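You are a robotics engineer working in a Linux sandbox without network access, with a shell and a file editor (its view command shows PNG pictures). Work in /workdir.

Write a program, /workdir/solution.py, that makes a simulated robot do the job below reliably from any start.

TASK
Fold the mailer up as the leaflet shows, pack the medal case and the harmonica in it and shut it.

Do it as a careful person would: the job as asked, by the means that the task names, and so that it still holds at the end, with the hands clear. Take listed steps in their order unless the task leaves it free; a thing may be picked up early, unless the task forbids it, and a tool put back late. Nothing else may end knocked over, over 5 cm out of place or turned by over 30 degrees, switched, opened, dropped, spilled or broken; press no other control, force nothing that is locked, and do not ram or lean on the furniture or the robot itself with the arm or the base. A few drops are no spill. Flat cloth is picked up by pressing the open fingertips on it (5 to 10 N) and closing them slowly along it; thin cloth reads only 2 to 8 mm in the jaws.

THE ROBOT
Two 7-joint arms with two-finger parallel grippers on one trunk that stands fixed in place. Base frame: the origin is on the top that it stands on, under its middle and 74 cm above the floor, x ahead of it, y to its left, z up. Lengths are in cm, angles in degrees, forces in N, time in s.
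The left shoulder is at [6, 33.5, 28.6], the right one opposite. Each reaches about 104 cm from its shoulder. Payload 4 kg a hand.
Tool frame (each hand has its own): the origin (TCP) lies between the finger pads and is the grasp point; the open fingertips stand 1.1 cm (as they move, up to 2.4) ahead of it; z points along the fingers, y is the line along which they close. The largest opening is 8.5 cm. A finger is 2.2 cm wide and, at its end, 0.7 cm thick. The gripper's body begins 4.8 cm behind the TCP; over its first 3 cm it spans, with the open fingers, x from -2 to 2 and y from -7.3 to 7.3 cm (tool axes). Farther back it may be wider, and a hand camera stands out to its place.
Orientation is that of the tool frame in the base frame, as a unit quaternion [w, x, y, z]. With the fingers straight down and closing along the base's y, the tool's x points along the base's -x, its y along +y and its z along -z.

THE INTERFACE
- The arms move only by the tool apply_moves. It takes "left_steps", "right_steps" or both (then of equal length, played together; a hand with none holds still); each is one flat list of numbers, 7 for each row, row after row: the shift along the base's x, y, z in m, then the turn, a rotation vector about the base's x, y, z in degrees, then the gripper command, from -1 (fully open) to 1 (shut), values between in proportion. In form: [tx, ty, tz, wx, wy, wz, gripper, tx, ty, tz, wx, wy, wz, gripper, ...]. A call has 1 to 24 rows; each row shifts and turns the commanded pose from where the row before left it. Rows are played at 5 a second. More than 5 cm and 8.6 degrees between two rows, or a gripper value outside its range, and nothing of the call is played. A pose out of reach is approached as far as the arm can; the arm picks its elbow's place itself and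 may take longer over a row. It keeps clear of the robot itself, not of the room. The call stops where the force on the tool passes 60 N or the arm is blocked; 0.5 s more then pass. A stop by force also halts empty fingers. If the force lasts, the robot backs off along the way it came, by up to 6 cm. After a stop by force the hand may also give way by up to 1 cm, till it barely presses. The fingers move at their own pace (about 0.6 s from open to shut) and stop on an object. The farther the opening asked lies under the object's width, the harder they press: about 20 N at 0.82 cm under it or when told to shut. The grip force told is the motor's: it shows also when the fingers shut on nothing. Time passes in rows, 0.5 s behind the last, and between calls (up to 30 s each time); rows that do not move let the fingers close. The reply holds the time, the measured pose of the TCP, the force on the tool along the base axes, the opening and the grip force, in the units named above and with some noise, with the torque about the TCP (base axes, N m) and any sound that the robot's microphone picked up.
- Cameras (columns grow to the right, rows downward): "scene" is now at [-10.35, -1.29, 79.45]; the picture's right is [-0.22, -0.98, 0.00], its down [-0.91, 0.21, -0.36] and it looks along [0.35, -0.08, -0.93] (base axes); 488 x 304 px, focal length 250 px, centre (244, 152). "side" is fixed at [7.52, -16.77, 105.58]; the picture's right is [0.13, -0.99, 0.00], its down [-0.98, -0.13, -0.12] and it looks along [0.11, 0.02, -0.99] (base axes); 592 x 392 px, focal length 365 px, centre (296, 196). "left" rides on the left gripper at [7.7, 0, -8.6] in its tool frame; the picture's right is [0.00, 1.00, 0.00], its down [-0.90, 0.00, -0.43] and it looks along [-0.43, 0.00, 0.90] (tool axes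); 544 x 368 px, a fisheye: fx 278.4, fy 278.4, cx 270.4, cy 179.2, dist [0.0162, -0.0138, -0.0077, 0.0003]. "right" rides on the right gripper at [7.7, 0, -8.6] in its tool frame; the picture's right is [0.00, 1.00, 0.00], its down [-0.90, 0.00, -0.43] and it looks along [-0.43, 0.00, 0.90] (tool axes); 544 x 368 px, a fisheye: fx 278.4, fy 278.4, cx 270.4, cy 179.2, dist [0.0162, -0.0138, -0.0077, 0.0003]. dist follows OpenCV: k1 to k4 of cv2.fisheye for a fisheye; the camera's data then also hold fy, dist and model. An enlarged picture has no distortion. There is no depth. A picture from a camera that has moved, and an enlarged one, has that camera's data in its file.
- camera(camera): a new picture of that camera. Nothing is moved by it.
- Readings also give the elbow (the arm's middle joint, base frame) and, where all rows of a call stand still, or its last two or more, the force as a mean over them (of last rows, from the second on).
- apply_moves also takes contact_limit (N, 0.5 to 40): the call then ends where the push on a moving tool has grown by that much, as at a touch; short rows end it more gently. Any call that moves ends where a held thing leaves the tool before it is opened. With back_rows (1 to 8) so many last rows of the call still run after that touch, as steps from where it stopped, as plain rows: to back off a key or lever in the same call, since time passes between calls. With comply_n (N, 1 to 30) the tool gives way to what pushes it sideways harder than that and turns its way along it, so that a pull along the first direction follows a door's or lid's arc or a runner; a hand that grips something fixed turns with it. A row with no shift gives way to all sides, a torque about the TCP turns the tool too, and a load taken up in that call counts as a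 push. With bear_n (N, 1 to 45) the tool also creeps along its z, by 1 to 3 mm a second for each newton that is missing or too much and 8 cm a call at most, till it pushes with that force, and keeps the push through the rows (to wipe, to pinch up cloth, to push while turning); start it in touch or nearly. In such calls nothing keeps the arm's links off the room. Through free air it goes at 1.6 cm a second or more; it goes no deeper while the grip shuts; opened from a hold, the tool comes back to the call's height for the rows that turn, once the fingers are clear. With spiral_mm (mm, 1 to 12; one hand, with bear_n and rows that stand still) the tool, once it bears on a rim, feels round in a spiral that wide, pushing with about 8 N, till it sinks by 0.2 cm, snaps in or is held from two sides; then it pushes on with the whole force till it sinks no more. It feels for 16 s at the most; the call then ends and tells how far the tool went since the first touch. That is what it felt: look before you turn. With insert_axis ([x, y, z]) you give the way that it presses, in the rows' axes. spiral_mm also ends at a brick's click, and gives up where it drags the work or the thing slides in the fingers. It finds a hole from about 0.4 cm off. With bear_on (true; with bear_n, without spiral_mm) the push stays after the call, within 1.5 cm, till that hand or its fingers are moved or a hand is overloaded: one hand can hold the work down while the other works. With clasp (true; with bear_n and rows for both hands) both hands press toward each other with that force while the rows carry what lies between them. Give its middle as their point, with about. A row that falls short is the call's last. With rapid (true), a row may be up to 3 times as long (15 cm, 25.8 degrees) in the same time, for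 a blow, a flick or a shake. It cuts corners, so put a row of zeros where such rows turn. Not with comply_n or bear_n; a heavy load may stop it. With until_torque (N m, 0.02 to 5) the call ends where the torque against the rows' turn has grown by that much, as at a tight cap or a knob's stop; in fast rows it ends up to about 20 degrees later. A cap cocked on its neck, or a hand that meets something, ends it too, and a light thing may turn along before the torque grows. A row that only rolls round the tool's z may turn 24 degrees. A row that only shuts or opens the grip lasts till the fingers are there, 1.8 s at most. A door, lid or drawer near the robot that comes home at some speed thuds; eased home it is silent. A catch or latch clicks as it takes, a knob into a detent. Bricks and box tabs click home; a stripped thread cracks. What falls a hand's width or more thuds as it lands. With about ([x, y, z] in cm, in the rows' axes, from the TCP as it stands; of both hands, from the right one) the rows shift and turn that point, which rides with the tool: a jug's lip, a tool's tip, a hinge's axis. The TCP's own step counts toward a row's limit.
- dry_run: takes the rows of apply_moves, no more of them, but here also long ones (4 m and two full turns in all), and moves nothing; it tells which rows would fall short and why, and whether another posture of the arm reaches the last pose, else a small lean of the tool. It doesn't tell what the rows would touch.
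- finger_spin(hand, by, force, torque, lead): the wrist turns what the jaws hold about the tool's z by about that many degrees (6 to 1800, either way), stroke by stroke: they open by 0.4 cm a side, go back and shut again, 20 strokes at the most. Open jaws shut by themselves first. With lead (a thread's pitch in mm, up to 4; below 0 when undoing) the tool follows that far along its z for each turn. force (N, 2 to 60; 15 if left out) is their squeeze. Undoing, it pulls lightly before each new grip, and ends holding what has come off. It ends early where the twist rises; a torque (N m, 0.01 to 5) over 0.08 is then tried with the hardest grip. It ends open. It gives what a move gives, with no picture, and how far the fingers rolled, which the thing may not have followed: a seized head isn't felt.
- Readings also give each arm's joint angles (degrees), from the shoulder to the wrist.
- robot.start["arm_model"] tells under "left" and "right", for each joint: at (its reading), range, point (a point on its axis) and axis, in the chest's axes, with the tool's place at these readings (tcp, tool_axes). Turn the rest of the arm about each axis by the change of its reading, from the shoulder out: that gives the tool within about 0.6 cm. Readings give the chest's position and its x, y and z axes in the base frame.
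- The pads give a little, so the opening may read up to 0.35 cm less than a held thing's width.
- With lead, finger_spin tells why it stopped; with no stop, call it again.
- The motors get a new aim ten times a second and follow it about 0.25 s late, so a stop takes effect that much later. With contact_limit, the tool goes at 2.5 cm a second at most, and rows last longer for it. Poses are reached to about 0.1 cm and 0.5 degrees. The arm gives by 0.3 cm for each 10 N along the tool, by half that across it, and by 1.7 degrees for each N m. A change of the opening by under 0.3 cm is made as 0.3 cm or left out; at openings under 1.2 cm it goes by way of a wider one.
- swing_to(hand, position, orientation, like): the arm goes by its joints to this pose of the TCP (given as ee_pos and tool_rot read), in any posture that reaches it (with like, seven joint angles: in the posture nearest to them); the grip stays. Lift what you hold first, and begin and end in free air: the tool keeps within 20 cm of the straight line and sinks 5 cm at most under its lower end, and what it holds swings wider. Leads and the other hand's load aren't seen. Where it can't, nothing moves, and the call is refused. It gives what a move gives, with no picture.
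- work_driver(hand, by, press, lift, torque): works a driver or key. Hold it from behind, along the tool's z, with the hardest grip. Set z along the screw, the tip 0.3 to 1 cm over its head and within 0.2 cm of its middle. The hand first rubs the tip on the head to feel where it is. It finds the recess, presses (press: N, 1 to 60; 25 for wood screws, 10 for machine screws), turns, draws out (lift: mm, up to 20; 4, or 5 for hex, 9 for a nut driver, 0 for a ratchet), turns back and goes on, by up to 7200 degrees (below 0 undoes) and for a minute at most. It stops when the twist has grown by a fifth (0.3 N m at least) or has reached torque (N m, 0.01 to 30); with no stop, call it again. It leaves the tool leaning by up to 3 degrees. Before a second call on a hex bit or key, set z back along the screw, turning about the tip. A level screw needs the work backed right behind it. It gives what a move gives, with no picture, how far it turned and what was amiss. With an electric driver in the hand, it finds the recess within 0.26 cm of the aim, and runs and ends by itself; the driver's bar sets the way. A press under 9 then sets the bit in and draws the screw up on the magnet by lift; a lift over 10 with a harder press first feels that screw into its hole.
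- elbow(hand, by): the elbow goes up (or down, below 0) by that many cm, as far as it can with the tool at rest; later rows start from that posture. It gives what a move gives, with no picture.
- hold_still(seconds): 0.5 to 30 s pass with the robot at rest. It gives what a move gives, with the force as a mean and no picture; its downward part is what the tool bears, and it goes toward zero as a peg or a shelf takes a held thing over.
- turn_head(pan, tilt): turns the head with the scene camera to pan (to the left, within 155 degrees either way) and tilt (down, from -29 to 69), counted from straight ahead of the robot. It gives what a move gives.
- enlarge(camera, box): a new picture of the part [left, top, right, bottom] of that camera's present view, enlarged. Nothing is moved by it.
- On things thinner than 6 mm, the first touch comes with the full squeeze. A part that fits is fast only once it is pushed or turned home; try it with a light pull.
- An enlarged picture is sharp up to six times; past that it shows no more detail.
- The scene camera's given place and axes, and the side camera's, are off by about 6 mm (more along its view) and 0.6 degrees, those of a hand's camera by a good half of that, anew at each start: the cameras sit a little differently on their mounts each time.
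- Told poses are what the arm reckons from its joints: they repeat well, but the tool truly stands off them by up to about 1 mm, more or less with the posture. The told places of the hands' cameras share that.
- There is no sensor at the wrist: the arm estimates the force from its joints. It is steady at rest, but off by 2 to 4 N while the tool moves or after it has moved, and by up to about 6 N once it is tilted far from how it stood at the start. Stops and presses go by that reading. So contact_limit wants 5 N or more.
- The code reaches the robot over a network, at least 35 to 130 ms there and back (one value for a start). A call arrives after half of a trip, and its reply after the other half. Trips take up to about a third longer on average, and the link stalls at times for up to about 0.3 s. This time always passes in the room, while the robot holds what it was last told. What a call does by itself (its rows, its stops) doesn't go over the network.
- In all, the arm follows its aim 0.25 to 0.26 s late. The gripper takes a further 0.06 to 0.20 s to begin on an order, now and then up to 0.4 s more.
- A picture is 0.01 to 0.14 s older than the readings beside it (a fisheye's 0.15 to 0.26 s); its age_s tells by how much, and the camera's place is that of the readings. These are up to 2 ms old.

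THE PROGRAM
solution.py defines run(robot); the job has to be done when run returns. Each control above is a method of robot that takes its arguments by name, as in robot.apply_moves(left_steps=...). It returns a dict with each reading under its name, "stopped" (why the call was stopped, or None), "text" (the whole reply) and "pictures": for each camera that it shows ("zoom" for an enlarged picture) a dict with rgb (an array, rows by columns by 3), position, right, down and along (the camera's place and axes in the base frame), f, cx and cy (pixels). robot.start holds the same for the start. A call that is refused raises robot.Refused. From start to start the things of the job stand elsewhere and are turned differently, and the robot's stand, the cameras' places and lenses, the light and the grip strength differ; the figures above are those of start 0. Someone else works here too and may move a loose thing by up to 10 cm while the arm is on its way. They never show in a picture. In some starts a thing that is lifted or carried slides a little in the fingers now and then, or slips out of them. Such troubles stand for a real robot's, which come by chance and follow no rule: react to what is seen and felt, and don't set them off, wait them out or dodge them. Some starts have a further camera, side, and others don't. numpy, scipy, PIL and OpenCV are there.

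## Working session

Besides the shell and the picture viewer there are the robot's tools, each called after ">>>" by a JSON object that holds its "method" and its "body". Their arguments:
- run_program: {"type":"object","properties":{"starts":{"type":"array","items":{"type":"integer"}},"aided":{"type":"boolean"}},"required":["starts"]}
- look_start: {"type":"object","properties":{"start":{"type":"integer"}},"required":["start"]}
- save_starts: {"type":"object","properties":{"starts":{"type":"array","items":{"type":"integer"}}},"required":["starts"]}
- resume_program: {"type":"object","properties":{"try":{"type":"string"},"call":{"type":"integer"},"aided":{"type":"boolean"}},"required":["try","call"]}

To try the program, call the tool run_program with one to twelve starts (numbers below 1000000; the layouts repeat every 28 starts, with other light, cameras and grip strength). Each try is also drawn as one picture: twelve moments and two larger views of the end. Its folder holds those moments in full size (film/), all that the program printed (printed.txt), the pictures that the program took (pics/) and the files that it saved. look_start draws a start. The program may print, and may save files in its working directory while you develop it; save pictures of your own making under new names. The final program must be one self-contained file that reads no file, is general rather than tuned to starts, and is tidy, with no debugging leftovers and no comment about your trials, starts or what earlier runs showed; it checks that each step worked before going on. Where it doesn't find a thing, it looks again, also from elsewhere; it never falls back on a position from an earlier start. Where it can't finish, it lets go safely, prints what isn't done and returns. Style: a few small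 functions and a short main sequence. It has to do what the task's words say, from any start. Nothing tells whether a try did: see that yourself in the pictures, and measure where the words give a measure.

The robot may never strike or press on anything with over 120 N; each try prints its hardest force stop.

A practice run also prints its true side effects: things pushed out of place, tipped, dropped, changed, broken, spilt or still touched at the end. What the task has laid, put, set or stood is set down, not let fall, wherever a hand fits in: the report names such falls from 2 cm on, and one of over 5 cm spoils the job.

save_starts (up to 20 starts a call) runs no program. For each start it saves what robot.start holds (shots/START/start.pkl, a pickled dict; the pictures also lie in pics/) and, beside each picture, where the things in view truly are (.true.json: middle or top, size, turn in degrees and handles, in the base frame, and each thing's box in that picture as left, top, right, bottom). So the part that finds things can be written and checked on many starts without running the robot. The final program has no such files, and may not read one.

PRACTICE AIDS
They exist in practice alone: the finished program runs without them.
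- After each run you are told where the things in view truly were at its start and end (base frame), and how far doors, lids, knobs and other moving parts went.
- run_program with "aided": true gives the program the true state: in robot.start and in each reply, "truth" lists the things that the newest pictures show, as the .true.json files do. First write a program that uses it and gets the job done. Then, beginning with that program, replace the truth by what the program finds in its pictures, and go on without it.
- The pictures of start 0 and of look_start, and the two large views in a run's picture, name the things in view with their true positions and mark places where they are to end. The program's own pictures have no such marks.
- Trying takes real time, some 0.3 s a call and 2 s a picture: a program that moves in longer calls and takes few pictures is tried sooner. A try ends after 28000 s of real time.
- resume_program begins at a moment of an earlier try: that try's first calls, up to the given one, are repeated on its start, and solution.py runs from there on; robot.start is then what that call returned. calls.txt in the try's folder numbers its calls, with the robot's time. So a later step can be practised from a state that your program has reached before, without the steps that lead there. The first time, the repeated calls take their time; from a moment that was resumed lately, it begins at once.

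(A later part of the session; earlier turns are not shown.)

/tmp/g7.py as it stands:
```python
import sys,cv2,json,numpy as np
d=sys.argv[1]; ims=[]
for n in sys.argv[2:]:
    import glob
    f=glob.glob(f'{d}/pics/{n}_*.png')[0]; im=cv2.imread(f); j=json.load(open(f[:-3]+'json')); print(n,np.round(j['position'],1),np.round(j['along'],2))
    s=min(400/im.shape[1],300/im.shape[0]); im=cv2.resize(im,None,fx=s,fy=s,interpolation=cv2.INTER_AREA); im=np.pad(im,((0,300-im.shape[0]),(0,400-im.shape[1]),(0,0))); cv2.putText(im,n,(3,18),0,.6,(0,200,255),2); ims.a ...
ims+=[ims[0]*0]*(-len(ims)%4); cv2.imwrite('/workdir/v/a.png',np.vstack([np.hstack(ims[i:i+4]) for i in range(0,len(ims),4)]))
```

>>> {"method": "run_program", "body": {"starts": [1032,1033,1034,1035,1036,1037,1038,1039,1040,1041,1042,1043]}}

```text
start 1032: the program ran to its end; ended at 1234 s after 486 calls; force stops 1, the hardest at 60 N; side effects: none; picture: runs/135_start1032/film.png
truly, at the start (base frame, cm): mailer middle [20.0, 18.9, 0.2], turned 67.0 degrees; medal case middle [28.8, -12.0, 1.0], turned -60.0 degrees; mailer inside top [19.6, 19.0, 0.3], turned 67.0 degrees; harmonica middle [15.6, 59.2, 1.0], turned -40.0 degrees; mailer left front ear middle [23.6, 4.9, 0.2], turned to -0.0 degrees (shut 90.0, open 0.0); mailer front wall middle [28.1, 15.5, 0.2], turned to 0.0 degrees (shut 90.0, open 0.0); mailer left outer wall middle [15.2, 7.3, 0.2], turned to -0.0 degrees (shut 90.0, open 0.0); mailer left wall top middle [13.9, 4.1, 0.2], turned to 0.0 degrees (shut 90.0, open 0.0); mailer left inner wall middle [12.5, 1.0, 0.2], turned to 0.0 degrees (shut 90.0, open 0.0); mailer right front ear middle [32.4, 26.2, 0.2], turned to -0.0 degrees (shut 90.0, open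 0.0)
truly, at the end (base frame, cm): mailer middle [21.7, 0.2, 0.2], turned -91.0 degrees; medal case middle [22.1, 0.2, 1.3], turned -1.0 degrees; mailer inside top [22.1, 0.2, 0.3], turned -91.0 degrees; harmonica middle [20.2, 0.1, 3.2], turned 88.0 degrees; fan vane middle [-1.5, -58.7, 3.0], turned -90.0 degrees; fan vane middle [-8.5, -58.7, 3.0], turned -90.0 degrees; pyramid base middle [-6.0, -80.0, 1.1], turned 90.0 degrees; fan vane middle [-1.5, -46.3, 3.0], turned 90.0 degrees; vane holder middle [-8.5, -52.5, 1.3], turned 90.0 degrees; fan vane middle [-15.5, -58.7, 3.0], turned -90.0 degrees; fan vane middle [-8.5, -46.3, 3.0], turned 90.0 degrees; fan vane middle [-15.5, -46.3, 3.0], turned 90.0 degrees
truly, parts that move: mailer left front ear turns from 90 (shut) to 0 (open) degrees: -0 at the start, -23.3 to 164 on the way, 89.5 at the end; mailer front wall turns from 90 (shut) to 0 (open) degrees: 0 at the start, 0 to 146.5 on the way, 89.4 at the end; mailer left outer wall turns from 90 (shut) to 0 (open) degrees: -0 at the start, -0.2 to 90.6 on the way, 89.6 at the end; mailer left wall top turns from 90 (shut) to 0 (open) degrees: 0 at the start, -2.7 to 98 on the way, 84.3 at the end; mailer left inner wall turns from 90 (shut) to 0 (open) degrees: 0 at the start, -0.1 to 105.5 on the way, 95 at the end; mailer right front ear turns from 90 (shut) to 0 (open) degrees: -0 at the start, -23.3 to 157.2 on the way, 89.5 at the end; mailer right lid wing turns from 90 (shut) to 0 (open) degrees: 0 at the start, -0.1 to 172 on the way, 103 at the end; mailer right inner wall turns from 90 (shut) to 0 (open) degrees: 0 at the start, -0.1 to 104.1 on the way, 88.7 at the end

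start 1033: the program ran to its end; ended at 459 s after 193 calls; force stops 0; side effects: none; picture: runs/135_start1033/film.png
truly, at the start (base frame, cm): mailer middle [15.8, 3.4, 0.2], turned 110.0 degrees; medal case middle [23.8, -27.5, 1.0], turned -83.0 degrees; mailer inside top [15.4, 3.2, 0.3], turned 110.0 degrees; harmonica middle [14.6, 33.5, 1.0], turned -76.0 degrees; mailer left front ear middle [27.9, -4.4, 0.2], turned to -0.0 degrees (shut 90.0, open 0.0); mailer left inner wall middle [22.5, -14.8, 0.2], turned to 0.0 degrees (shut 90.0, open 0.0); mailer left wall top middle [21.3, -11.6, 0.2], turned to 0.0 degrees (shut 90.0, open 0.0); mailer left outer wall middle [20.1, -8.4, 0.2], turned to -0.0 degrees (shut 90.0, open 0.0); mailer right front ear middle [19.9, 17.2, 0.2], turned to -0.0 degrees (shut 90.0, open 0.0); mailer front wall middle [24.0, 6.4, 0.2], turned to 0.0 degrees (shut 90.0, open 0.0); mailer left back ear middle [11.6, -10.4, 0.2], turned to 0.0 degrees (shut 90.0, open 0.0)
truly, at the end (base frame, cm): mailer middle [19.0, -0.1, 0.2], turned 106.0 degrees; medal case middle [24.2, -42.0, 1.0], turned 180.0 degrees; mailer inside top [18.6, -0.2, 0.3], turned 106.0 degrees; harmonica middle [10.8, -54.0, 1.0], turned 61.0 degrees; fan vane middle [-6.5, -71.3, 3.0], turned 90.0 degrees; fan vane middle [-6.5, -83.7, 3.0], turned -90.0 degrees; fan vane middle [-13.5, -71.3, 3.0], turned 90.0 degrees
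truly, parts that move: mailer left front ear turns from 90 (shut) to 0 (open) degrees: -0 at the start, -0 to -0 on the way, 0 at the end; mailer left inner wall turns from 90 (shut) to 0 (open) degrees: 0 at the start, 0 to 0 on the way, -0 at the end; mailer left wall top turns from 90 (shut) to 0 (open) degrees: 0 at the start, 0 to 0 on the way, -0 at the end; mailer left outer wall turns from 90 (shut) to 0 (open) degrees: -0 at the start, -0 to -0 on the way, 0 at the end; mailer right front ear turns from 90 (shut) to 0 (open) degrees: -0 at the start, -0 to -0 on the way, 0 at the end; mailer front wall turns from 90 (shut) to 0 (open) degrees: 0 at the start, 0 to 0.2 on the way, 0.1 at the end; mailer left back ear turns from 90 (shut) to 0 (open) degrees: 0 at the start, 0 to 0.1 on the way, 0.1 at the end; mailer left lid wing turns from 90 (shut) to 0 (open) degrees: 0 at the start, 0 to 0 on the way, 0 at the end
The mailer is not packed and shut: the blank cannot be taken by its front wall.

start 1034: the program ran to its end; ended at 1280 s after 498 calls; force stops 1, the hardest at 64 N; side effects: none; picture: runs/135_start1034/film.png
truly, at the start (base frame, cm): mailer middle [16.8, -6.1, 0.2], turned 63.0 degrees; medal case middle [19.4, -50.4, 1.0], turned 2.0 degrees; mailer inside top [16.5, -5.9, 0.3], turned 63.0 degrees; harmonica middle [16.6, 26.9, 1.0], turned 38.0 degrees; fan vane middle [-1.5, -76.3, 3.0], turned 90.0 degrees; fan vane middle [-8.5, -76.3, 3.0], turned 90.0 degrees; fan vane middle [-1.5, -88.7, 3.0], turned -90.0 degrees; mailer right front ear middle [29.8, 0.2, 0.2], turned to -0.0 degrees (shut 90.0, open 0.0); vane holder middle [-8.5, -82.5, 1.3], turned 90.0 degrees; fan vane middle [-15.5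, -76.3, 3.0], turned 90.0 degrees; fan vane middle [-8.5, -88.7, 3.0], turned -90.0 degrees; mailer front wall middle [24.6, -10.1, 0.2], turned to 0.0 degrees (shut 90.0, open 0.0); fan vane middle [-15.5, -88.7, 3.0], turned -90.0 degrees; mailer right wall top middle [24.1, 8.2, 0.2], turned to 0.0 degrees (shut 90.0, open 0.0); mailer right inner wall middle [25.6, 11.2, 0.2], turned to 0.0 degrees (shut 90.0, open 0.0); mailer right outer wall middle [22.5, 5.1, 0.2], turned to -0.0 degrees (shut 90.0, open 0.0)
truly, at the end (base frame, cm): mailer middle [21.9, -1.5, 0.2], turned -88.0 degrees; medal case middle [21.9, -0.1, 1.3], turned -180.0 degrees; mailer inside top [22.3, -1.5, 0.3], turned -88.0 degrees; harmonica middle [19.9, -4.9, 2.5], turned 91.0 degrees; fan vane middle [-1.5, -76.3, 3.0], turned 90.0 degrees; fan vane middle [-8.5, -76.3, 3.0], turned 90.0 degrees; fan vane middle [-1.5, -88.7, 3.0], turned -90.0 degrees; vane holder middle [-8.5, -82.5, 1.3], turned 90.0 degrees; fan vane middle [-15.5, -76.3, 3.0], turned 90.0 degrees
truly, parts that move: mailer right front ear turns from 90 (shut) to 0 (open) degrees: -0 at the start, -17.9 to 156.8 on the way, 89.5 at the end; mailer front wall turns from 90 (shut) to 0 (open) degrees: 0 at the start, 0 to 144.4 on the way, 89.1 at the end; mailer right wall top turns from 90 (shut) to 0 (open) degrees: 0 at the start, -1.9 to 97.5 on the way, 83 at the end; mailer right inner wall turns from 90 (shut) to 0 (open) degrees: 0 at the start, 0 to 109.8 on the way, 96.3 at the end; mailer right outer wall turns from 90 (shut) to 0 (open) degrees: -0 at the start, -0.1 to 90.5 on the way, 89.6 at the end; mailer left front ear turns from 90 (shut) to 0 (open) degrees: -0 at the start, -17.9 to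 164.8 on the way, 89.5 at the end; mailer left inner wall turns from 90 (shut) to 0 (open) degrees: 0 at the start, 0 to 109.3 on the way, 97.8 at the end; mailer left wall top turns from 90 (shut) to 0 (open) degrees: 0 at the start, -2.4 to 98 on the way, 81.5 at the end

start 1035: the program ran to its end; ended at 1346 s after 547 calls; force stops 0; side effects: none; picture: runs/135_start1035/film.png
truly, at the start (base frame, cm): mailer middle [20.1, 16.1, 0.2], turned 103.0 degrees; medal case middle [4.1, -17.8, 1.0], turned 107.0 degrees; mailer inside top [19.7, 16.0, 0.3], turned 103.0 degrees; harmonica middle [28.9, 53.2, 1.0], turned 93.0 degrees; mailer left front ear middle [31.1, 6.8, 0.2], turned to -0.0 degrees (shut 90.0, open 0.0); mailer left inner wall middle [24.4, -2.9, 0.2], turned to 0.0 degrees (shut 90.0, open 0.0); mailer left wall top middle [23.7, 0.5, 0.2], turned to 0.0 degrees (shut 90.0, open 0.0); mailer left outer wall middle [22.9, 3.9, 0.2], turned to -0.0 degrees (shut 90.0, open 0.0); mailer front wall middle [28.7, 18.0, 0.2], turned to 0.0 degrees (shut 90.0, open 0.0); mailer left back ear middle [14.2, 2.9, 0.2], turned to 0.0 degrees (shut 90.0, open 0.0); mailer right front ear middle [26.0, 29.2, 0.2], turned to -0.0 degrees (shut 90.0, open 0.0); mailer back wall middle [11.5, 14.1, 0.2], turned to -0.0 degrees (shut 90.0, open 0.0); mailer right inner wall middle [15.8, 35.0, 0.2], turned to 0.0 degrees (shut 90.0, open 0.0); mailer right wall top middle [16.6, 31.7, 0.2], turned to 0.0 degrees (shut 90.0, open 0.0)
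truly, at the end (base frame, cm): mailer middle [22.1, -0.1, 0.2], turned -90.0 degrees; medal case middle [21.9, -0.2, 1.3], turned 0.0 degrees; mailer inside top [22.5, -0.1, 0.3], turned -90.0 degrees; harmonica middle [19.5, 0.0, 3.2], turned -91.0 degrees; fan vane middle [-1.5, -68.7, 3.0], turned -90.0 degrees; fan vane middle [-1.5, -56.3, 3.0], turned 90.0 degrees; fan vane middle [-8.5, -68.7, 3.0], turned -90.0 degrees; vane holder middle [-8.5, -62.5, 1.3], turned 90.0 degrees; fan vane middle [-8.5, -56.3, 3.0], turned 90.0 degrees; fan vane middle [-15.5, -68.7, 3.0], turned -90.0 degrees; pyramid base middle [-6.0, -90.0, 1.1], turned 90.0 degrees; fan vane middle [-15.5, -56.3, 3.0], turned 90.0 degrees
truly, parts that move: mailer left front ear turns from 90 (shut) to 0 (open) degrees: -0 at the start, -22.9 to 165.2 on the way, 89.5 at the end; mailer left inner wall turns from 90 (shut) to 0 (open) degrees: 0 at the start, -0.1 to 110.5 on the way, 97.6 at the end; mailer left wall top turns from 90 (shut) to 0 (open) degrees: 0 at the start, -1.9 to 98.1 on the way, 81.7 at the end; mailer left outer wall turns from 90 (shut) to 0 (open) degrees: -0 at the start, -0.1 to 90.5 on the way, 89.6 at the end; mailer front wall turns from 90 (shut) to 0 (open) degrees: 0 at the start, 0 to 146.3 on the way, 89.4 at the end; mailer left back ear turns from 90 (shut) to 0 (open) degrees: 0 at the start, -23.2 to 166.2 on the way, 89.5 at the end; mailer right front ear turns from 90 (shut) to 0 (open) degrees: -0 at the start, -22.9 to 158.3 on the way, 89.5 at the end; mailer back wall turns from 90 (shut) to 0 (open) degrees: -0 at the start, -0 to 146.1 on the way, 90.9 at the end

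start 1036: the program ran to its end; ended at 1272 s after 503 calls; force stops 1, the hardest at 60 N; side effects: none; picture: runs/135_start1036/film.png
truly, at the start (base frame, cm): mailer middle [17.3, 1.6, 0.2], turned 104.0 degrees; medal case middle [20.3, -32.7, 1.0], turned -5.0 degrees; mailer inside top [17.0, 1.5, 0.3], turned 104.0 degrees; harmonica middle [0.8, 17.5, 1.0], turned 19.0 degrees; mailer front wall middle [25.8, 3.8, 0.2], turned to 0.0 degrees (shut 90.0, open 0.0); mailer left front ear middle [28.6, -7.3, 0.2], turned to -0.0 degrees (shut 90.0, open 0.0); mailer right front ear middle [22.9, 14.9, 0.2], turned to -0.0 degrees (shut 90.0, open 0.0); mailer left inner wall middle [22.2, -17.2, 0.2], turned to 0.0 degrees (shut 90.0, open 0.0); mailer left outer wall middle [20.5, -10.5, 0.2], turned to -0.0 degrees (shut 90.0, open 0.0); mailer right outer wall middle [14.2, 13.7, 0.2], turned to -0.0 degrees (shut 90.0, open 0.0); mailer left wall top middle [21.3, -13.8, 0.2], turned to 0.0 degrees (shut 90.0, open 0.0); mailer right wall top middle [13.3, 17.1, 0.2], turned to 0.0 degrees (shut 90.0, open 0.0); mailer right inner wall middle [12.5, 20.4, 0.2], turned to 0.0 degrees (shut 90.0, open 0.0)
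truly, at the end (base frame, cm): mailer middle [21.8, 0.0, 0.2], turned -88.0 degrees; medal case middle [21.9, -0.3, 1.3], turned -178.0 degrees; mailer inside top [22.2, 0.0, 0.3], turned -88.0 degrees; harmonica middle [19.8, -0.3, 3.2], turned 93.0 degrees; fan vane middle [-6.5, -71.3, 3.0], turned 90.0 degrees; fan vane middle [-6.5, -83.7, 3.0], turned -90.0 degrees; fan vane middle [-13.5, -71.3, 3.0], turned 90.0 degrees; vane holder middle [-13.5, -77.5, 1.3], turned 90.0 degrees; fan vane middle [-20.5, -71.3, 3.0], turned 90.0 degrees; fan vane middle [-20.5, -83.7, 3.0], turned -90.0 degrees
truly, parts that move: mailer front wall turns from 90 (shut) to 0 (open) degrees: 0 at the start, 0 to 144 on the way, 89.4 at the end; mailer left front ear turns from 90 (shut) to 0 (open) degrees: -0 at the start, -16.9 to 164.8 on the way, 89.5 at the end; mailer right front ear turns from 90 (shut) to 0 (open) degrees: -0 at the start, -16.9 to 157.7 on the way, 89.5 at the end; mailer left inner wall turns from 90 (shut) to 0 (open) degrees: 0 at the start, 0 to 108.7 on the way, 98 at the end; mailer left outer wall turns from 90 (shut) to 0 (open) degrees: -0 at the start, -0.1 to 90.5 on the way, 89.6 at the end; mailer right outer wall turns from 90 (shut) to 0 (open) degrees: -0 at the start, -0.1 to 90.6 on the way, 89.6 at the end; mailer left wall top turns from 90 (shut) to 0 (open) degrees: 0 at the start, -2.5 to 97.9 on the way, 81.2 at the end; mailer right wall top turns from 90 (shut) to 0 (open) degrees: 0 at the start, -1.8 to 97.6 on the way, 87.4 at the end

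start 1037: the program ran to its end; ended at 1370 s after 533 calls; force stops 0; side effects: none; picture: runs/135_start1037/film.png
truly, at the start (base frame, cm): mailer middle [19.0, 13.7, 0.2], turned 81.0 degrees; medal case middle [16.7, -23.8, 1.0], turned 47.0 degrees; mailer inside top [18.6, 13.8, 0.3], turned 81.0 degrees; harmonica middle [21.8, 47.4, 1.0], turned 9.0 degrees; mailer front wall middle [27.6, 12.3, 0.2], turned to 0.0 degrees (shut 90.0, open 0.0); mailer left front ear middle [25.7, 1.0, 0.2], turned to -0.0 degrees (shut 90.0, open 0.0); mailer right front ear middle [29.3, 23.7, 0.2], turned to -0.0 degrees (shut 90.0, open 0.0); mailer left outer wall middle [17.0, 1.4, 0.2], turned to -0.0 degrees (shut 90.0, open 0.0); mailer left wall top middle [16.4, -2.1, 0.2], turned to 0.0 degrees (shut 90.0, open 0.0); mailer left inner wall middle [15.9, -5.5, 0.2], turned to 0.0 degrees (shut 90.0, open 0.0); mailer right outer wall middle [20.9, 26.0, 0.2], turned to -0.0 degrees (shut 90.0, open 0.0); mailer left back ear middle [8.6, 3.7, 0.2], turned to 0.0 degrees (shut 90.0, open 0.0); mailer back wall middle [10.2, 15.1, 0.2], turned to -0.0 degrees (shut 90.0, open 0.0); mailer right wall top middle [21.5, 29.5, 0.2], turned to 0.0 degrees (shut 90.0, open 0.0); mailer right inner wall middle [22.0, 32.9, 0.2], turned to 0.0 degrees (shut 90.0, open 0.0)
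truly, at the end (base frame, cm): mailer middle [21.9, 0.1, 0.2], turned -90.0 degrees; medal case middle [22.1, 0.7, 1.3], turned 0.0 degrees; mailer inside top [22.3, 0.1, 0.3], turned -90.0 degrees; harmonica middle [19.9, 0.1, 3.2], turned -91.0 degrees; fan vane middle [-1.5, -68.7, 3.0], turned -90.0 degrees; fan vane middle [-1.5, -56.3, 3.0], turned 90.0 degrees; fan vane middle [-8.5, -68.7, 3.0], turned -90.0 degrees; vane holder middle [-8.5, -62.5, 1.3], turned 90.0 degrees; fan vane middle [-8.5, -56.3, 3.0], turned 90.0 degrees; fan vane middle [-15.5, -68.7, 3.0], turned -90.0 degrees; pyramid base middle [-6.0, -90.0, 1.1], turned 90.0 degrees; fan vane middle [-15.5, -56.3, 3.0], turned 90.0 degrees
truly, parts that move: mailer front wall turns from 90 (shut) to 0 (open) degrees: 0 at the start, 0 to 145.9 on the way, 89.4 at the end; mailer left front ear turns from 90 (shut) to 0 (open) degrees: -0 at the start, -21.8 to 165.4 on the way, 89.6 at the end; mailer right front ear turns from 90 (shut) to 0 (open) degrees: -0 at the start, -21.8 to 157.3 on the way, 89.5 at the end; mailer left outer wall turns from 90 (shut) to 0 (open) degrees: -0 at the start, -0.1 to 90.6 on the way, 89.6 at the end; mailer left wall top turns from 90 (shut) to 0 (open) degrees: 0 at the start, -2.3 to 98.1 on the way, 85 at the end; mailer left inner wall turns from 90 (shut) to 0 (open) degrees: 0 at the start, 0 to 110.2 on the way, 94.3 at the end; mailer right outer wall turns from 90 (shut) to 0 (open) degrees: -0 at the start, -0.3 to 90.5 on the way, 89.6 at the end; mailer left back ear turns from 90 (shut) to 0 (open) degrees: 0 at the start, -24.8 to 166.3 on the way, 89.5 at the end

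start 1038: the program ran to its end; ended at 1553 s after 601 calls; force stops 0; side effects: none; picture: runs/135_start1038/film.png
truly, at the start (base frame, cm): mailer middle [10.0, -15.2, 0.2], turned -81.0 degrees; medal case middle [23.0, 13.0, 1.0], turned 61.0 degrees; mailer inside top [10.4, -15.1, 0.3], turned -81.0 degrees; harmonica middle [20.6, -46.7, 1.0], turned -51.0 degrees; dock leaflet middle [51.9, -35.0, 13.3], turned 90.0 degrees; mailer tuck flap middle [35.4, -11.2, 0.2], turned to -0.0 degrees (shut 90.0, open 0.0); mailer left lid wing middle [25.6, -2.1, 0.2], turned to 0.0 degrees (shut 90.0, open 0.0); mailer lid middle [27.2, -12.5, 0.2], turned to -0.0 degrees (shut 90.0, open 0.0); mailer leaflet middle [47.4, 19.2, 13.3], turned -94.0 degrees; mailer left back ear middle [16.7, -2.5, 0.2], turned to 0.0 degrees (shut 90.0, open 0.0); mailer right lid wing middle [28.9, -22.9, 0.2], turned to 0.0 degrees (shut 90.0, open 0.0); mailer back wall middle [18.7, -13.8, 0.2], turned to -0.0 degrees (shut 90.0, open 0.0); desktop drive middle [74.0, -46.0, 8.4], turned 180.0 degrees; desktop drive middle [74.0, -39.0, 8.4], turned 0.0 degrees; mailer right back ear middle [20.3, -25.2, 0.2], turned to 0.0 degrees (shut 90.0, open 0.0); drive holder middle [74.0, -42.5, 1.5], turned 90.0 degrees
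truly, at the end (base frame, cm): mailer middle [21.7, -0.3, 0.2], turned -90.0 degrees; medal case middle [22.0, 0.0, 1.3], turned -179.0 degrees; mailer inside top [22.1, -0.3, 0.3], turned -90.0 degrees; harmonica middle [20.4, -0.5, 3.2], turned 90.0 degrees; fan vane middle [31.5, 68.7, 3.0], turned 90.0 degrees; fan vane middle [31.5, 56.3, 3.0], turned -90.0 degrees; fan vane middle [38.5, 68.7, 3.0], turned 90.0 degrees; vane holder middle [38.5, 62.5, 1.3], turned -90.0 degrees; fan vane middle [38.5, 56.3, 3.0], turned -90.0 degrees; fan vane middle [45.5, 68.7, 3.0], turned 90.0 degrees; pyramid base middle [36.0, 90.0, 1.1], turned -90.0 degrees; fan vane middle [45.5, 56.3, 3.0], turned -90.0 degrees
truly, parts that move: mailer tuck flap turns from 90 (shut) to 0 (open) degrees: -0 at the start, -0 to 109 on the way, 88.1 at the end; mailer left lid wing turns from 90 (shut) to 0 (open) degrees: 0 at the start, -14.7 to 172 on the way, 103.3 at the end; mailer lid turns from 90 (shut) to 0 (open) degrees: -0 at the start, -3.8 to 91.5 on the way, 91.5 at the end; mailer left back ear turns from 90 (shut) to 0 (open) degrees: 0 at the start, -24.9 to 168.9 on the way, 89.6 at the end; mailer right lid wing turns from 90 (shut) to 0 (open) degrees: 0 at the start, 0 to 172 on the way, 103 at the end; mailer back wall turns from 90 (shut) to 0 (open) degrees: -0 at the start, -0.1 to 146.7 on the way, 90.9 at the end; mailer right back ear turns from 90 (shut) to 0 (open) degrees: 0 at the start, -24.9 to 159 on the way, 89.5 at the end; mailer right inner wall turns from 90 (shut) to 0 (open) degrees: 0 at the start, 0 to 108.9 on the way, 89.3 at the end

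start 1039: the simulator could not run this start; take another

start 1040: the program ran to its end; ended at 1306 s after 505 calls; force stops 0; side effects: none; picture: runs/135_start1040/film.png
truly, at the start (base frame, cm): mailer middle [20.7, 21.7, 0.2], turned 75.0 degrees; medal case middle [20.5, -15.5, 1.0], turned 160.0 degrees; mailer inside top [20.3, 21.8, 0.3], turned 75.0 degrees; harmonica middle [25.4, 52.5, 1.0], turned -23.0 degrees; mailer left front ear middle [26.2, 8.4, 0.2], turned to -0.0 degrees (shut 90.0, open 0.0); mailer front wall middle [29.2, 19.5, 0.2], turned to 0.0 degrees (shut 90.0, open 0.0); mailer left outer wall middle [17.5, 9.6, 0.2], turned to -0.0 degrees (shut 90.0, open 0.0); mailer left wall top middle [16.6, 6.3, 0.2], turned to 0.0 degrees (shut 90.0, open 0.0); mailer left inner wall middle [15.8, 3.0, 0.2], turned to 0.0 degrees (shut 90.0, open 0.0); mailer right front ear middle [31.9, 30.7, 0.2], turned to -0.0 degrees (shut 90.0, open 0.0); mailer right inner wall middle [25.5, 40.5, 0.2], turned to 0.0 degrees (shut 90.0, open 0.0); mailer left back ear middle [9.4, 12.8, 0.2], turned to 0.0 degrees (shut 90.0, open 0.0); mailer right wall top middle [24.7, 37.2, 0.2], turned to 0.0 degrees (shut 90.0, open 0.0); mailer back wall middle [12.1, 24.0, 0.2], turned to -0.0 degrees (shut 90.0, open 0.0); mailer right outer wall middle [23.8, 33.8, 0.2], turned to -0.0 degrees (shut 90.0, open 0.0)
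truly, at the end (base frame, cm): mailer middle [21.5, 0.0, 0.2], turned -90.0 degrees; medal case middle [21.8, 0.0, 1.3], turned -180.0 degrees; mailer inside top [21.9, 0.0, 0.3], turned -90.0 degrees; harmonica middle [19.4, -0.3, 3.2], turned 90.0 degrees; fan vane middle [-1.5, -58.7, 3.0], turned -90.0 degrees; fan vane middle [-8.5, -58.7, 3.0], turned -90.0 degrees; pyramid base middle [-6.0, -80.0, 1.1], turned 90.0 degrees; fan vane middle [-1.5, -46.3, 3.0], turned 90.0 degrees; vane holder middle [-8.5, -52.5, 1.3], turned 90.0 degrees; fan vane middle [-15.5, -58.7, 3.0], turned -90.0 degrees; fan vane middle [-8.5, -46.3, 3.0], turned 90.0 degrees; fan vane middle [-15.5, -46.3, 3.0], turned 90.0 degrees
truly, parts that move: mailer left front ear turns from 90 (shut) to 0 (open) degrees: -0 at the start, -14.8 to 163.2 on the way, 89.5 at the end; mailer front wall turns from 90 (shut) to 0 (open) degrees: 0 at the start, 0 to 143.5 on the way, 89.4 at the end; mailer left outer wall turns from 90 (shut) to 0 (open) degrees: -0 at the start, -0.1 to 90.4 on the way, 89.6 at the end; mailer left wall top turns from 90 (shut) to 0 (open) degrees: 0 at the start, -1.8 to 98.6 on the way, 83.1 at the end; mailer left inner wall turns from 90 (shut) to 0 (open) degrees: 0 at the start, -0.1 to 109.3 on the way, 96.2 at the end; mailer right front ear turns from 90 (shut) to 0 (open) degrees: -0 at the start, -14.8 to 156.1 on the way, 89.5 at the end; mailer right inner wall turns from 90 (shut) to 0 (open) degrees: 0 at the start, -0.1 to 107.1 on the way, 90.5 at the end; mailer left back ear turns from 90 (shut) to 0 (open) degrees: 0 at the start, -22.7 to 163.8 on the way, 89.5 at the end

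start 1041: the program ran to its end; ended at 1284 s after 522 calls; force stops 0; side effects: none; picture: runs/135_start1041/film.png
truly, at the start (base frame, cm): mailer middle [20.1, 17.4, 0.2], turned 117.0 degrees; medal case middle [21.8, -9.6, 1.0], turned 7.0 degrees; mailer inside top [19.8, 17.2, 0.3], turned 117.0 degrees; harmonica middle [20.6, 52.8, 1.0], turned -167.0 degrees; mailer left front ear middle [33.0, 11.0, 0.2], turned to -0.0 degrees (shut 90.0, open 0.0); mailer left inner wall middle [28.8, 0.0, 0.2], turned to 0.0 degrees (shut 90.0, open 0.0); mailer left wall top middle [27.3, 3.1, 0.2], turned to 0.0 degrees (shut 90.0, open 0.0); mailer left outer wall middle [25.7, 6.2, 0.2], turned to -0.0 degrees (shut 90.0, open 0.0); mailer left back ear middle [17.5, 3.2, 0.2], turned to 0.0 degrees (shut 90.0, open 0.0); mailer front wall middle [28.0, 21.3, 0.2], turned to 0.0 degrees (shut 90.0, open 0.0); mailer back wall middle [12.2, 13.4, 0.2], turned to -0.0 degrees (shut 90.0, open 0.0); mailer left lid wing middle [9.2, 0.1, 0.2], turned to 0.0 degrees (shut 90.0, open 0.0); mailer right front ear middle [22.7, 31.5, 0.2], turned to -0.0 degrees (shut 90.0, open 0.0); mailer lid middle [4.5, 9.6, 0.2], turned to -0.0 degrees (shut 90.0, open 0.0); mailer right outer wall middle [14.5, 28.5, 0.2], turned to -0.0 degrees (shut 90.0, open 0.0); mailer right back ear middle [7.2, 23.8, 0.2], turned to 0.0 degrees (shut 90.0, open 0.0)
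truly, at the end (base frame, cm): mailer middle [21.9, 0.2, 0.2], turned -88.0 degrees; medal case middle [21.9, 0.5, 1.3], turned -178.0 degrees; mailer inside top [22.3, 0.2, 0.3], turned -88.0 degrees; harmonica middle [19.8, -0.1, 3.2], turned 91.0 degrees; fan vane middle [-1.5, -58.7, 3.0], turned -90.0 degrees; fan vane middle [-8.5, -58.7, 3.0], turned -90.0 degrees; pyramid base middle [-6.0, -80.0, 1.1], turned 90.0 degrees; fan vane middle [-1.5, -46.3, 3.0], turned 90.0 degrees; vane holder middle [-8.5, -52.5, 1.3], turned 90.0 degrees; fan vane middle [-15.5, -58.7, 3.0], turned -90.0 degrees; fan vane middle [-8.5, -46.3, 3.0], turned 90.0 degrees; fan vane middle [-15.5, -46.3, 3.0], turned 90.0 degrees
truly, parts that move: mailer left front ear turns from 90 (shut) to 0 (open) degrees: -0 at the start, -19.8 to 165.6 on the way, 89.5 at the end; mailer left inner wall turns from 90 (shut) to 0 (open) degrees: 0 at the start, -0.1 to 109.5 on the way, 96.3 at the end; mailer left wall top turns from 90 (shut) to 0 (open) degrees: 0 at the start, -2.1 to 98.6 on the way, 83 at the end; mailer left outer wall turns from 90 (shut) to 0 (open) degrees: -0 at the start, -0.1 to 90.5 on the way, 89.6 at the end; mailer left back ear turns from 90 (shut) to 0 (open) degrees: 0 at the start, -22.7 to 166 on the way, 89.5 at the end; mailer front wall turns from 90 (shut) to 0 (open) degrees: 0 at the start, 0 to 145.2 on the way, 89.4 at the end; mailer back wall turns from 90 (shut) to 0 (open) degrees: -0 at the start, -0 to 145.9 on the way, 90.9 at the end; mailer left lid wing turns from 90 (shut) to 0 (open) degrees: 0 at the start, -4 to 172 on the way, 103.3 at the end

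start 1042: the program ran to its end; ended at 1235 s after 464 calls; force stops 0; side effects: none; picture: runs/135_start1042/film.png
truly, at the start (base frame, cm): mailer middle [22.7, 19.8, 0.2], turned 55.0 degrees; medal case middle [7.3, -11.1, 1.0], turned -136.0 degrees; mailer inside top [22.4, 20.1, 0.3], turned 55.0 degrees; harmonica middle [1.6, 55.7, 1.0], turned -98.0 degrees; mailer left front ear middle [23.2, 5.5, 0.2], turned to -0.0 degrees (shut 90.0, open 0.0); mailer front wall middle [29.9, 14.8, 0.2], turned to 0.0 degrees (shut 90.0, open 0.0); mailer right inner wall middle [33.9, 35.7, 0.2], turned to 0.0 degrees (shut 90.0, open 0.0); mailer right front ear middle [36.4, 24.3, 0.2], turned to -0.0 degrees (shut 90.0, open 0.0); mailer left outer wall middle [15.5, 9.6, 0.2], turned to -0.0 degrees (shut 90.0, open 0.0); mailer right wall top middle [31.9, 32.9, 0.2], turned to 0.0 degrees (shut 90.0, open 0.0); mailer left wall top middle [13.5, 6.8, 0.2], turned to 0.0 degrees (shut 90.0, open 0.0); mailer left inner wall middle [11.5, 4.0, 0.2], turned to 0.0 degrees (shut 90.0, open 0.0); mailer right outer wall middle [29.9, 30.1, 0.2], turned to -0.0 degrees (shut 90.0, open 0.0); mailer right back ear middle [22.2, 34.2, 0.2], turned to 0.0 degrees (shut 90.0, open 0.0); mailer left back ear middle [9.0, 15.4, 0.2], turned to 0.0 degrees (shut 90.0, open 0.0); mailer back wall middle [15.5, 24.9, 0.2], turned to -0.0 degrees (shut 90.0, open 0.0)
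truly, at the end (base frame, cm): mailer middle [21.6, -0.1, 0.2], turned -91.0 degrees; medal case middle [22.1, -0.5, 1.3], turned -1.0 degrees; mailer inside top [22.0, -0.1, 0.3], turned -91.0 degrees; harmonica middle [17.7, 40.2, 1.4], turned 168.0 degrees; fan vane middle [-1.5, -58.7, 3.0], turned -90.0 degrees; fan vane middle [-8.5, -58.7, 3.0], turned -90.0 degrees; pyramid base middle [-6.0, -80.0, 1.1], turned 90.0 degrees; fan vane middle [-1.5, -46.3, 3.0], turned 90.0 degrees; vane holder middle [-8.5, -52.5, 1.3], turned 90.0 degrees; fan vane middle [-15.5, -58.7, 3.0], turned -90.0 degrees; fan vane middle [-8.5, -46.3, 3.0], turned 90.0 degrees; fan vane middle [-15.5, -46.3, 3.0], turned 90.0 degrees
truly, parts that move: mailer left front ear turns from 90 (shut) to 0 (open) degrees: -0 at the start, -17.9 to 166.5 on the way, 89.5 at the end; mailer front wall turns from 90 (shut) to 0 (open) degrees: 0 at the start, 0 to 144.4 on the way, 89.4 at the end; mailer right inner wall turns from 90 (shut) to 0 (open) degrees: 0 at the start, -0.1 to 108.1 on the way, 89.2 at the end; mailer right front ear turns from 90 (shut) to 0 (open) degrees: -0 at the start, -17.9 to 156.4 on the way, 89.5 at the end; mailer left outer wall turns from 90 (shut) to 0 (open) degrees: -0 at the start, -0.1 to 90.5 on the way, 89.6 at the end; mailer right wall top turns from 90 (shut) to 0 (open) degrees: 0 at the start, -2.4 to 97.8 on the way, 90.1 at the end; mailer left wall top turns from 90 (shut) to 0 (open) degrees: 0 at the start, -2.4 to 98.6 on the way, 85.8 at the end; mailer left inner wall turns from 90 (shut) to 0 (open) degrees: 0 at the start, -0.1 to 109.6 on the way, 93.5 at the end

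start 1043: the program ran to its end; ended at 143 s after 74 calls; force stops 0; side effects: none; picture: runs/135_start1043/film.png
truly, at the start (base frame, cm): mailer middle [16.1, 9.1, 0.2], turned 120.0 degrees; medal case middle [15.1, -19.7, 1.0], turned -43.0 degrees; mailer inside top [15.8, 8.9, 0.3], turned 120.0 degrees; harmonica middle [23.0, 50.6, 1.0], turned -155.0 degrees; mailer left front ear middle [29.4, 3.4, 0.2], turned to -0.0 degrees (shut 90.0, open 0.0); mailer front wall middle [23.8, 13.4, 0.2], turned to 0.0 degrees (shut 90.0, open 0.0); mailer left wall top middle [24.1, -4.8, 0.2], turned to 0.0 degrees (shut 90.0, open 0.0); mailer left outer wall middle [22.3, -1.8, 0.2], turned to -0.0 degrees (shut 90.0, open 0.0); mailer left inner wall middle [25.8, -7.8, 0.2], turned to 0.0 degrees (shut 90.0, open 0.0); mailer right front ear middle [18.0, 23.3, 0.2], turned to -0.0 degrees (shut 90.0, open 0.0); mailer left back ear middle [14.3, -5.2, 0.2], turned to 0.0 degrees (shut 90.0, open 0.0); mailer back wall middle [8.5, 4.7, 0.2], turned to -0.0 degrees (shut 90.0, open 0.0); mailer right outer wall middle [9.9, 19.9, 0.2], turned to -0.0 degrees (shut 90.0, open 0.0)
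truly, at the end (base frame, cm): mailer middle [16.1, 9.1, 0.2], turned 120.0 degrees; medal case middle [19.8, -23.9, 1.0], turned -41.0 degrees; mailer inside top [15.8, 8.9, 0.3], turned 120.0 degrees; harmonica middle [23.0, 50.6, 1.0], turned -155.0 degrees; mailer left inner wall middle [25.8, -7.8, 0.2], turned to 0.0 degrees (shut 90.0, open 0.0); mailer left wall top middle [24.1, -4.8, 0.2], turned to 0.0 degrees (shut 90.0, open 0.0); mailer left back ear middle [14.3, -5.2, 0.2], turned to 0.0 degrees (shut 90.0, open 0.0); mailer left outer wall middle [22.3, -1.8, 0.2], turned to -0.0 degrees (shut 90.0, open 0.0); mailer left lid wing middle [6.2, -8.8, 0.2], turned to 0.0 degrees (shut 90.0, open 0.0); mailer left front ear middle [29.4, 3.4, 0.2], turned to -0.0 degrees (shut 90.0, open 0.0); fan vane middle [-1.5, -68.7, 3.0], turned -90.0 degrees; mailer back wall middle [8.5, 4.7, 0.2], turned to -0.0 degrees (shut 90.0, open 0.0); mailer lid middle [1.0, 0.4, 0.2], turned to -0.0 degrees (shut 90.0, open 0.0); fan vane middle [-1.5, -56.3, 3.0], turned 90.0 degrees; mailer tuck flap middle [-6.2, -3.7, 0.2], turned to -0.0 degrees (shut 90.0, open 0.0); fan vane middle [-8.5, -68.7, 3.0], turned -90.0 degrees
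truly, parts that move: mailer left front ear turns from 90 (shut) to 0 (open) degrees: -0 at the start, -0 to -0 on the way, -0 at the end; mailer front wall turns from 90 (shut) to 0 (open) degrees: 0 at the start, 0 to 0 on the way, 0 at the end; mailer left wall top turns from 90 (shut) to 0 (open) degrees: 0 at the start, 0 to 0 on the way, 0 at the end; mailer left outer wall turns from 90 (shut) to 0 (open) degrees: -0 at the start, -0 to -0 on the way, -0 at the end; mailer left inner wall turns from 90 (shut) to 0 (open) degrees: 0 at the start, 0 to 0 on the way, 0 at the end; mailer right front ear turns from 90 (shut) to 0 (open) degrees: -0 at the start, -0 to -0 on the way, -0 at the end; mailer left back ear turns from 90 (shut) to 0 (open) degrees: 0 at the start, 0 to 0 on the way, 0 at the end; mailer back wall turns from 90 (shut) to 0 (open) degrees: -0 at the start, -0 to -0 on the way, -0 at the end
The mailer is not packed and shut: the way of the left hand is blocked.
```

```bash
cd /workdir; cmp solution.py dev/final_v3.py && echo same; for r in runs/135_*; do echo $r $(wc -l < $r/calls.txt) $(cat $r/printed.txt); done
```

```text
same
runs/135_start1032 486
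runs/135_start1033 193 The mailer is not packed and shut: the blank cannot be taken by its front wall.
runs/135_start1034 498
runs/135_start1035 547
runs/135_start1036 503
runs/135_start1037 533
runs/135_start1038 601
runs/135_start1040 505
runs/135_start1041 522
runs/135_start1042 464
runs/135_start1043 74 The mailer is not packed and shut: the way of the left hand is blocked.
```

```bash
cd /workdir; R=runs/135_start; tail -n +18 ${R}1043/calls.txt | awk '{printf "%s:%s %s|", $1,$2,substr($4,1,4)} END{print ""}'; ls ${R}1043/pics | grep png | tr '\n' ' '; echo; tail -n +120 ${R}1033/calls.txt | awk '{printf "%s:%s %s|", $1,$2,substr($4,1,4)} END{print ""}'; ls ${R}1033/pics | grep png | tail -14| tr '\n' ' '; echo; ls ${R}1042/pics | grep png | tail -26| tr '\n' ' '; echo; python3 /tmp/g7.py ${R}1042 $(ls ${R}1042/pics | grep png | tail -16 | cut -c1-3) >/dev/null; cp v/a.png v/b.png; python3 /tmp/g7.py ${R}1033 $(ls ${R}1033/pics | grep png | tail -8 | cut -c1-3) > /dev/null; cp v/a.png v/c.png; python3 /tmp/g7.py ${R}1034 $(ls ${R}1034/pics | grep png | tail -12 | cut -c1-3) > /dev/null; nproc
```

```text
18:49.8 hold|19:49.8 came|20:49.9 came|21:70.1 enla|22:76.2 dry_|23:76.6 dry_|24:77.0 dry_|25:77.4 dry_|26:77.8 dry_|27:78.3 dry_|28:78.7 dry_|29:79.1 dry_|30:79.5 dry_|31:80.0 dry_|32:80.4 dry_|33:80.8 dry_|34:81.3 dry_|35:81.7 dry_|36:82.2 dry_|37:82.6 dry_|38:83.0 dry_|39:83.5 dry_|40:84.0 dry_|41:84.5 dry_|42:84.9 dry_|43:85.4 dry_|44:85.8 dry_|45:86.0 dry_|46:89.7 appl|47:91.2 elbo|48:95.0 appl|49:96.4 elbo|50:98.5 appl|51:99.6 hold|52:99.6 came|53:101.2 appl|54:102.7 appl|55:104.7 appl|56:105.8 appl|57:108.2 appl|58:109.2 hold|59:110.1 elbo|60:111.2 appl|61:112.3 hold|62:113.1 elbo|63:114.2 appl|64:115.2 hold|65:116.1 elbo|66:117.0 appl|67:118.0 hold|68:123.3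 appl|69:128.1 appl|70:130.0 appl|71:135.9 appl|72:137.2 appl|73:142.5 appl|74:143.3 appl|
000_left.png 000_right.png 000_scene.png 000_side.png 007_scene.png 012_left.png 016_right.png 021_left.png 025_right.png 026_scene.png 027_zoom.png 063_left.png 
120:247.3 appl|121:247.4 enla|122:258.8 enla|123:261.1 enla|124:266.2 appl|125:267.1 elbo|126:271.3 appl|127:273.1 appl|128:273.2 enla|129:278.3 appl|130:279.2 elbo|131:283.0 appl|132:288.0 appl|133:290.0 appl|134:295.4 appl|135:296.4 appl|136:301.9 appl|137:302.9 elbo|138:305.8 appl|139:305.9 enla|140:311.2 appl|141:314.8 appl|142:315.7 elbo|143:318.6 appl|144:318.7 enla|145:321.9 enla|146:327.1 appl|147:328.0 elbo|148:332.2 appl|149:334.0 appl|150:334.1 enla|151:339.6 appl|152:340.5 elbo|153:344.2 appl|154:349.2 appl|155:351.4 appl|156:356.8 appl|157:357.8 appl|158:363.2 appl|159:364.1 elbo|160:367.1 appl|161:367.2 enla|162:372.3 appl|163:376.0 appl|164:376.9 elbo|165:379.8 appl|166:379.9 enla|167:383.1 enla|168:388.6 appl|169:389.5 elbo|170:393.7 appl|171:395.5 appl|172:395.6 enla|173:401.1 appl|174:402.0 elbo|175:405.8 appl|176:410.8 appl|177:412.8 appl|178:418.1 appl|179:419.2 appl|180:424.5 appl|181:425.4 elbo|182:428.3 appl|183:428.4 enla|184:433.7 appl|185:437.9 appl|186:438.8 elbo|187:441.7 appl|188:441.8 enla|189:446.1 appl|190:451.5 appl|191:452.4 appl|192:453.8 appl|193:459.2 appl|
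149_zoom.png 150_zoom.png 151_zoom.png 157_zoom.png 170_zoom.png 176_zoom.png 177_zoom.png 183_zoom.png 195_zoom.png 201_zoom.png 202_zoom.png 208_zoom.png 220_zoom.png 226_zoom.png 
300_zoom.png 302_zoom.png 316_zoom.png 317_zoom.png 330_zoom.png 331_zoom.png 344_zoom.png 345_zoom.png 383_zoom.png 392_zoom.png 398_left.png 403_zoom.png 410_zoom.png 417_left.png 426_zoom.png 427_zoom.png 428_zoom.png 434_left.png 439_zoom.png 446_zoom.png 447_zoom.png 449_zoom.png 450_zoom.png 456_zoom.png 459_zoom.png 517_left.png 
2
```

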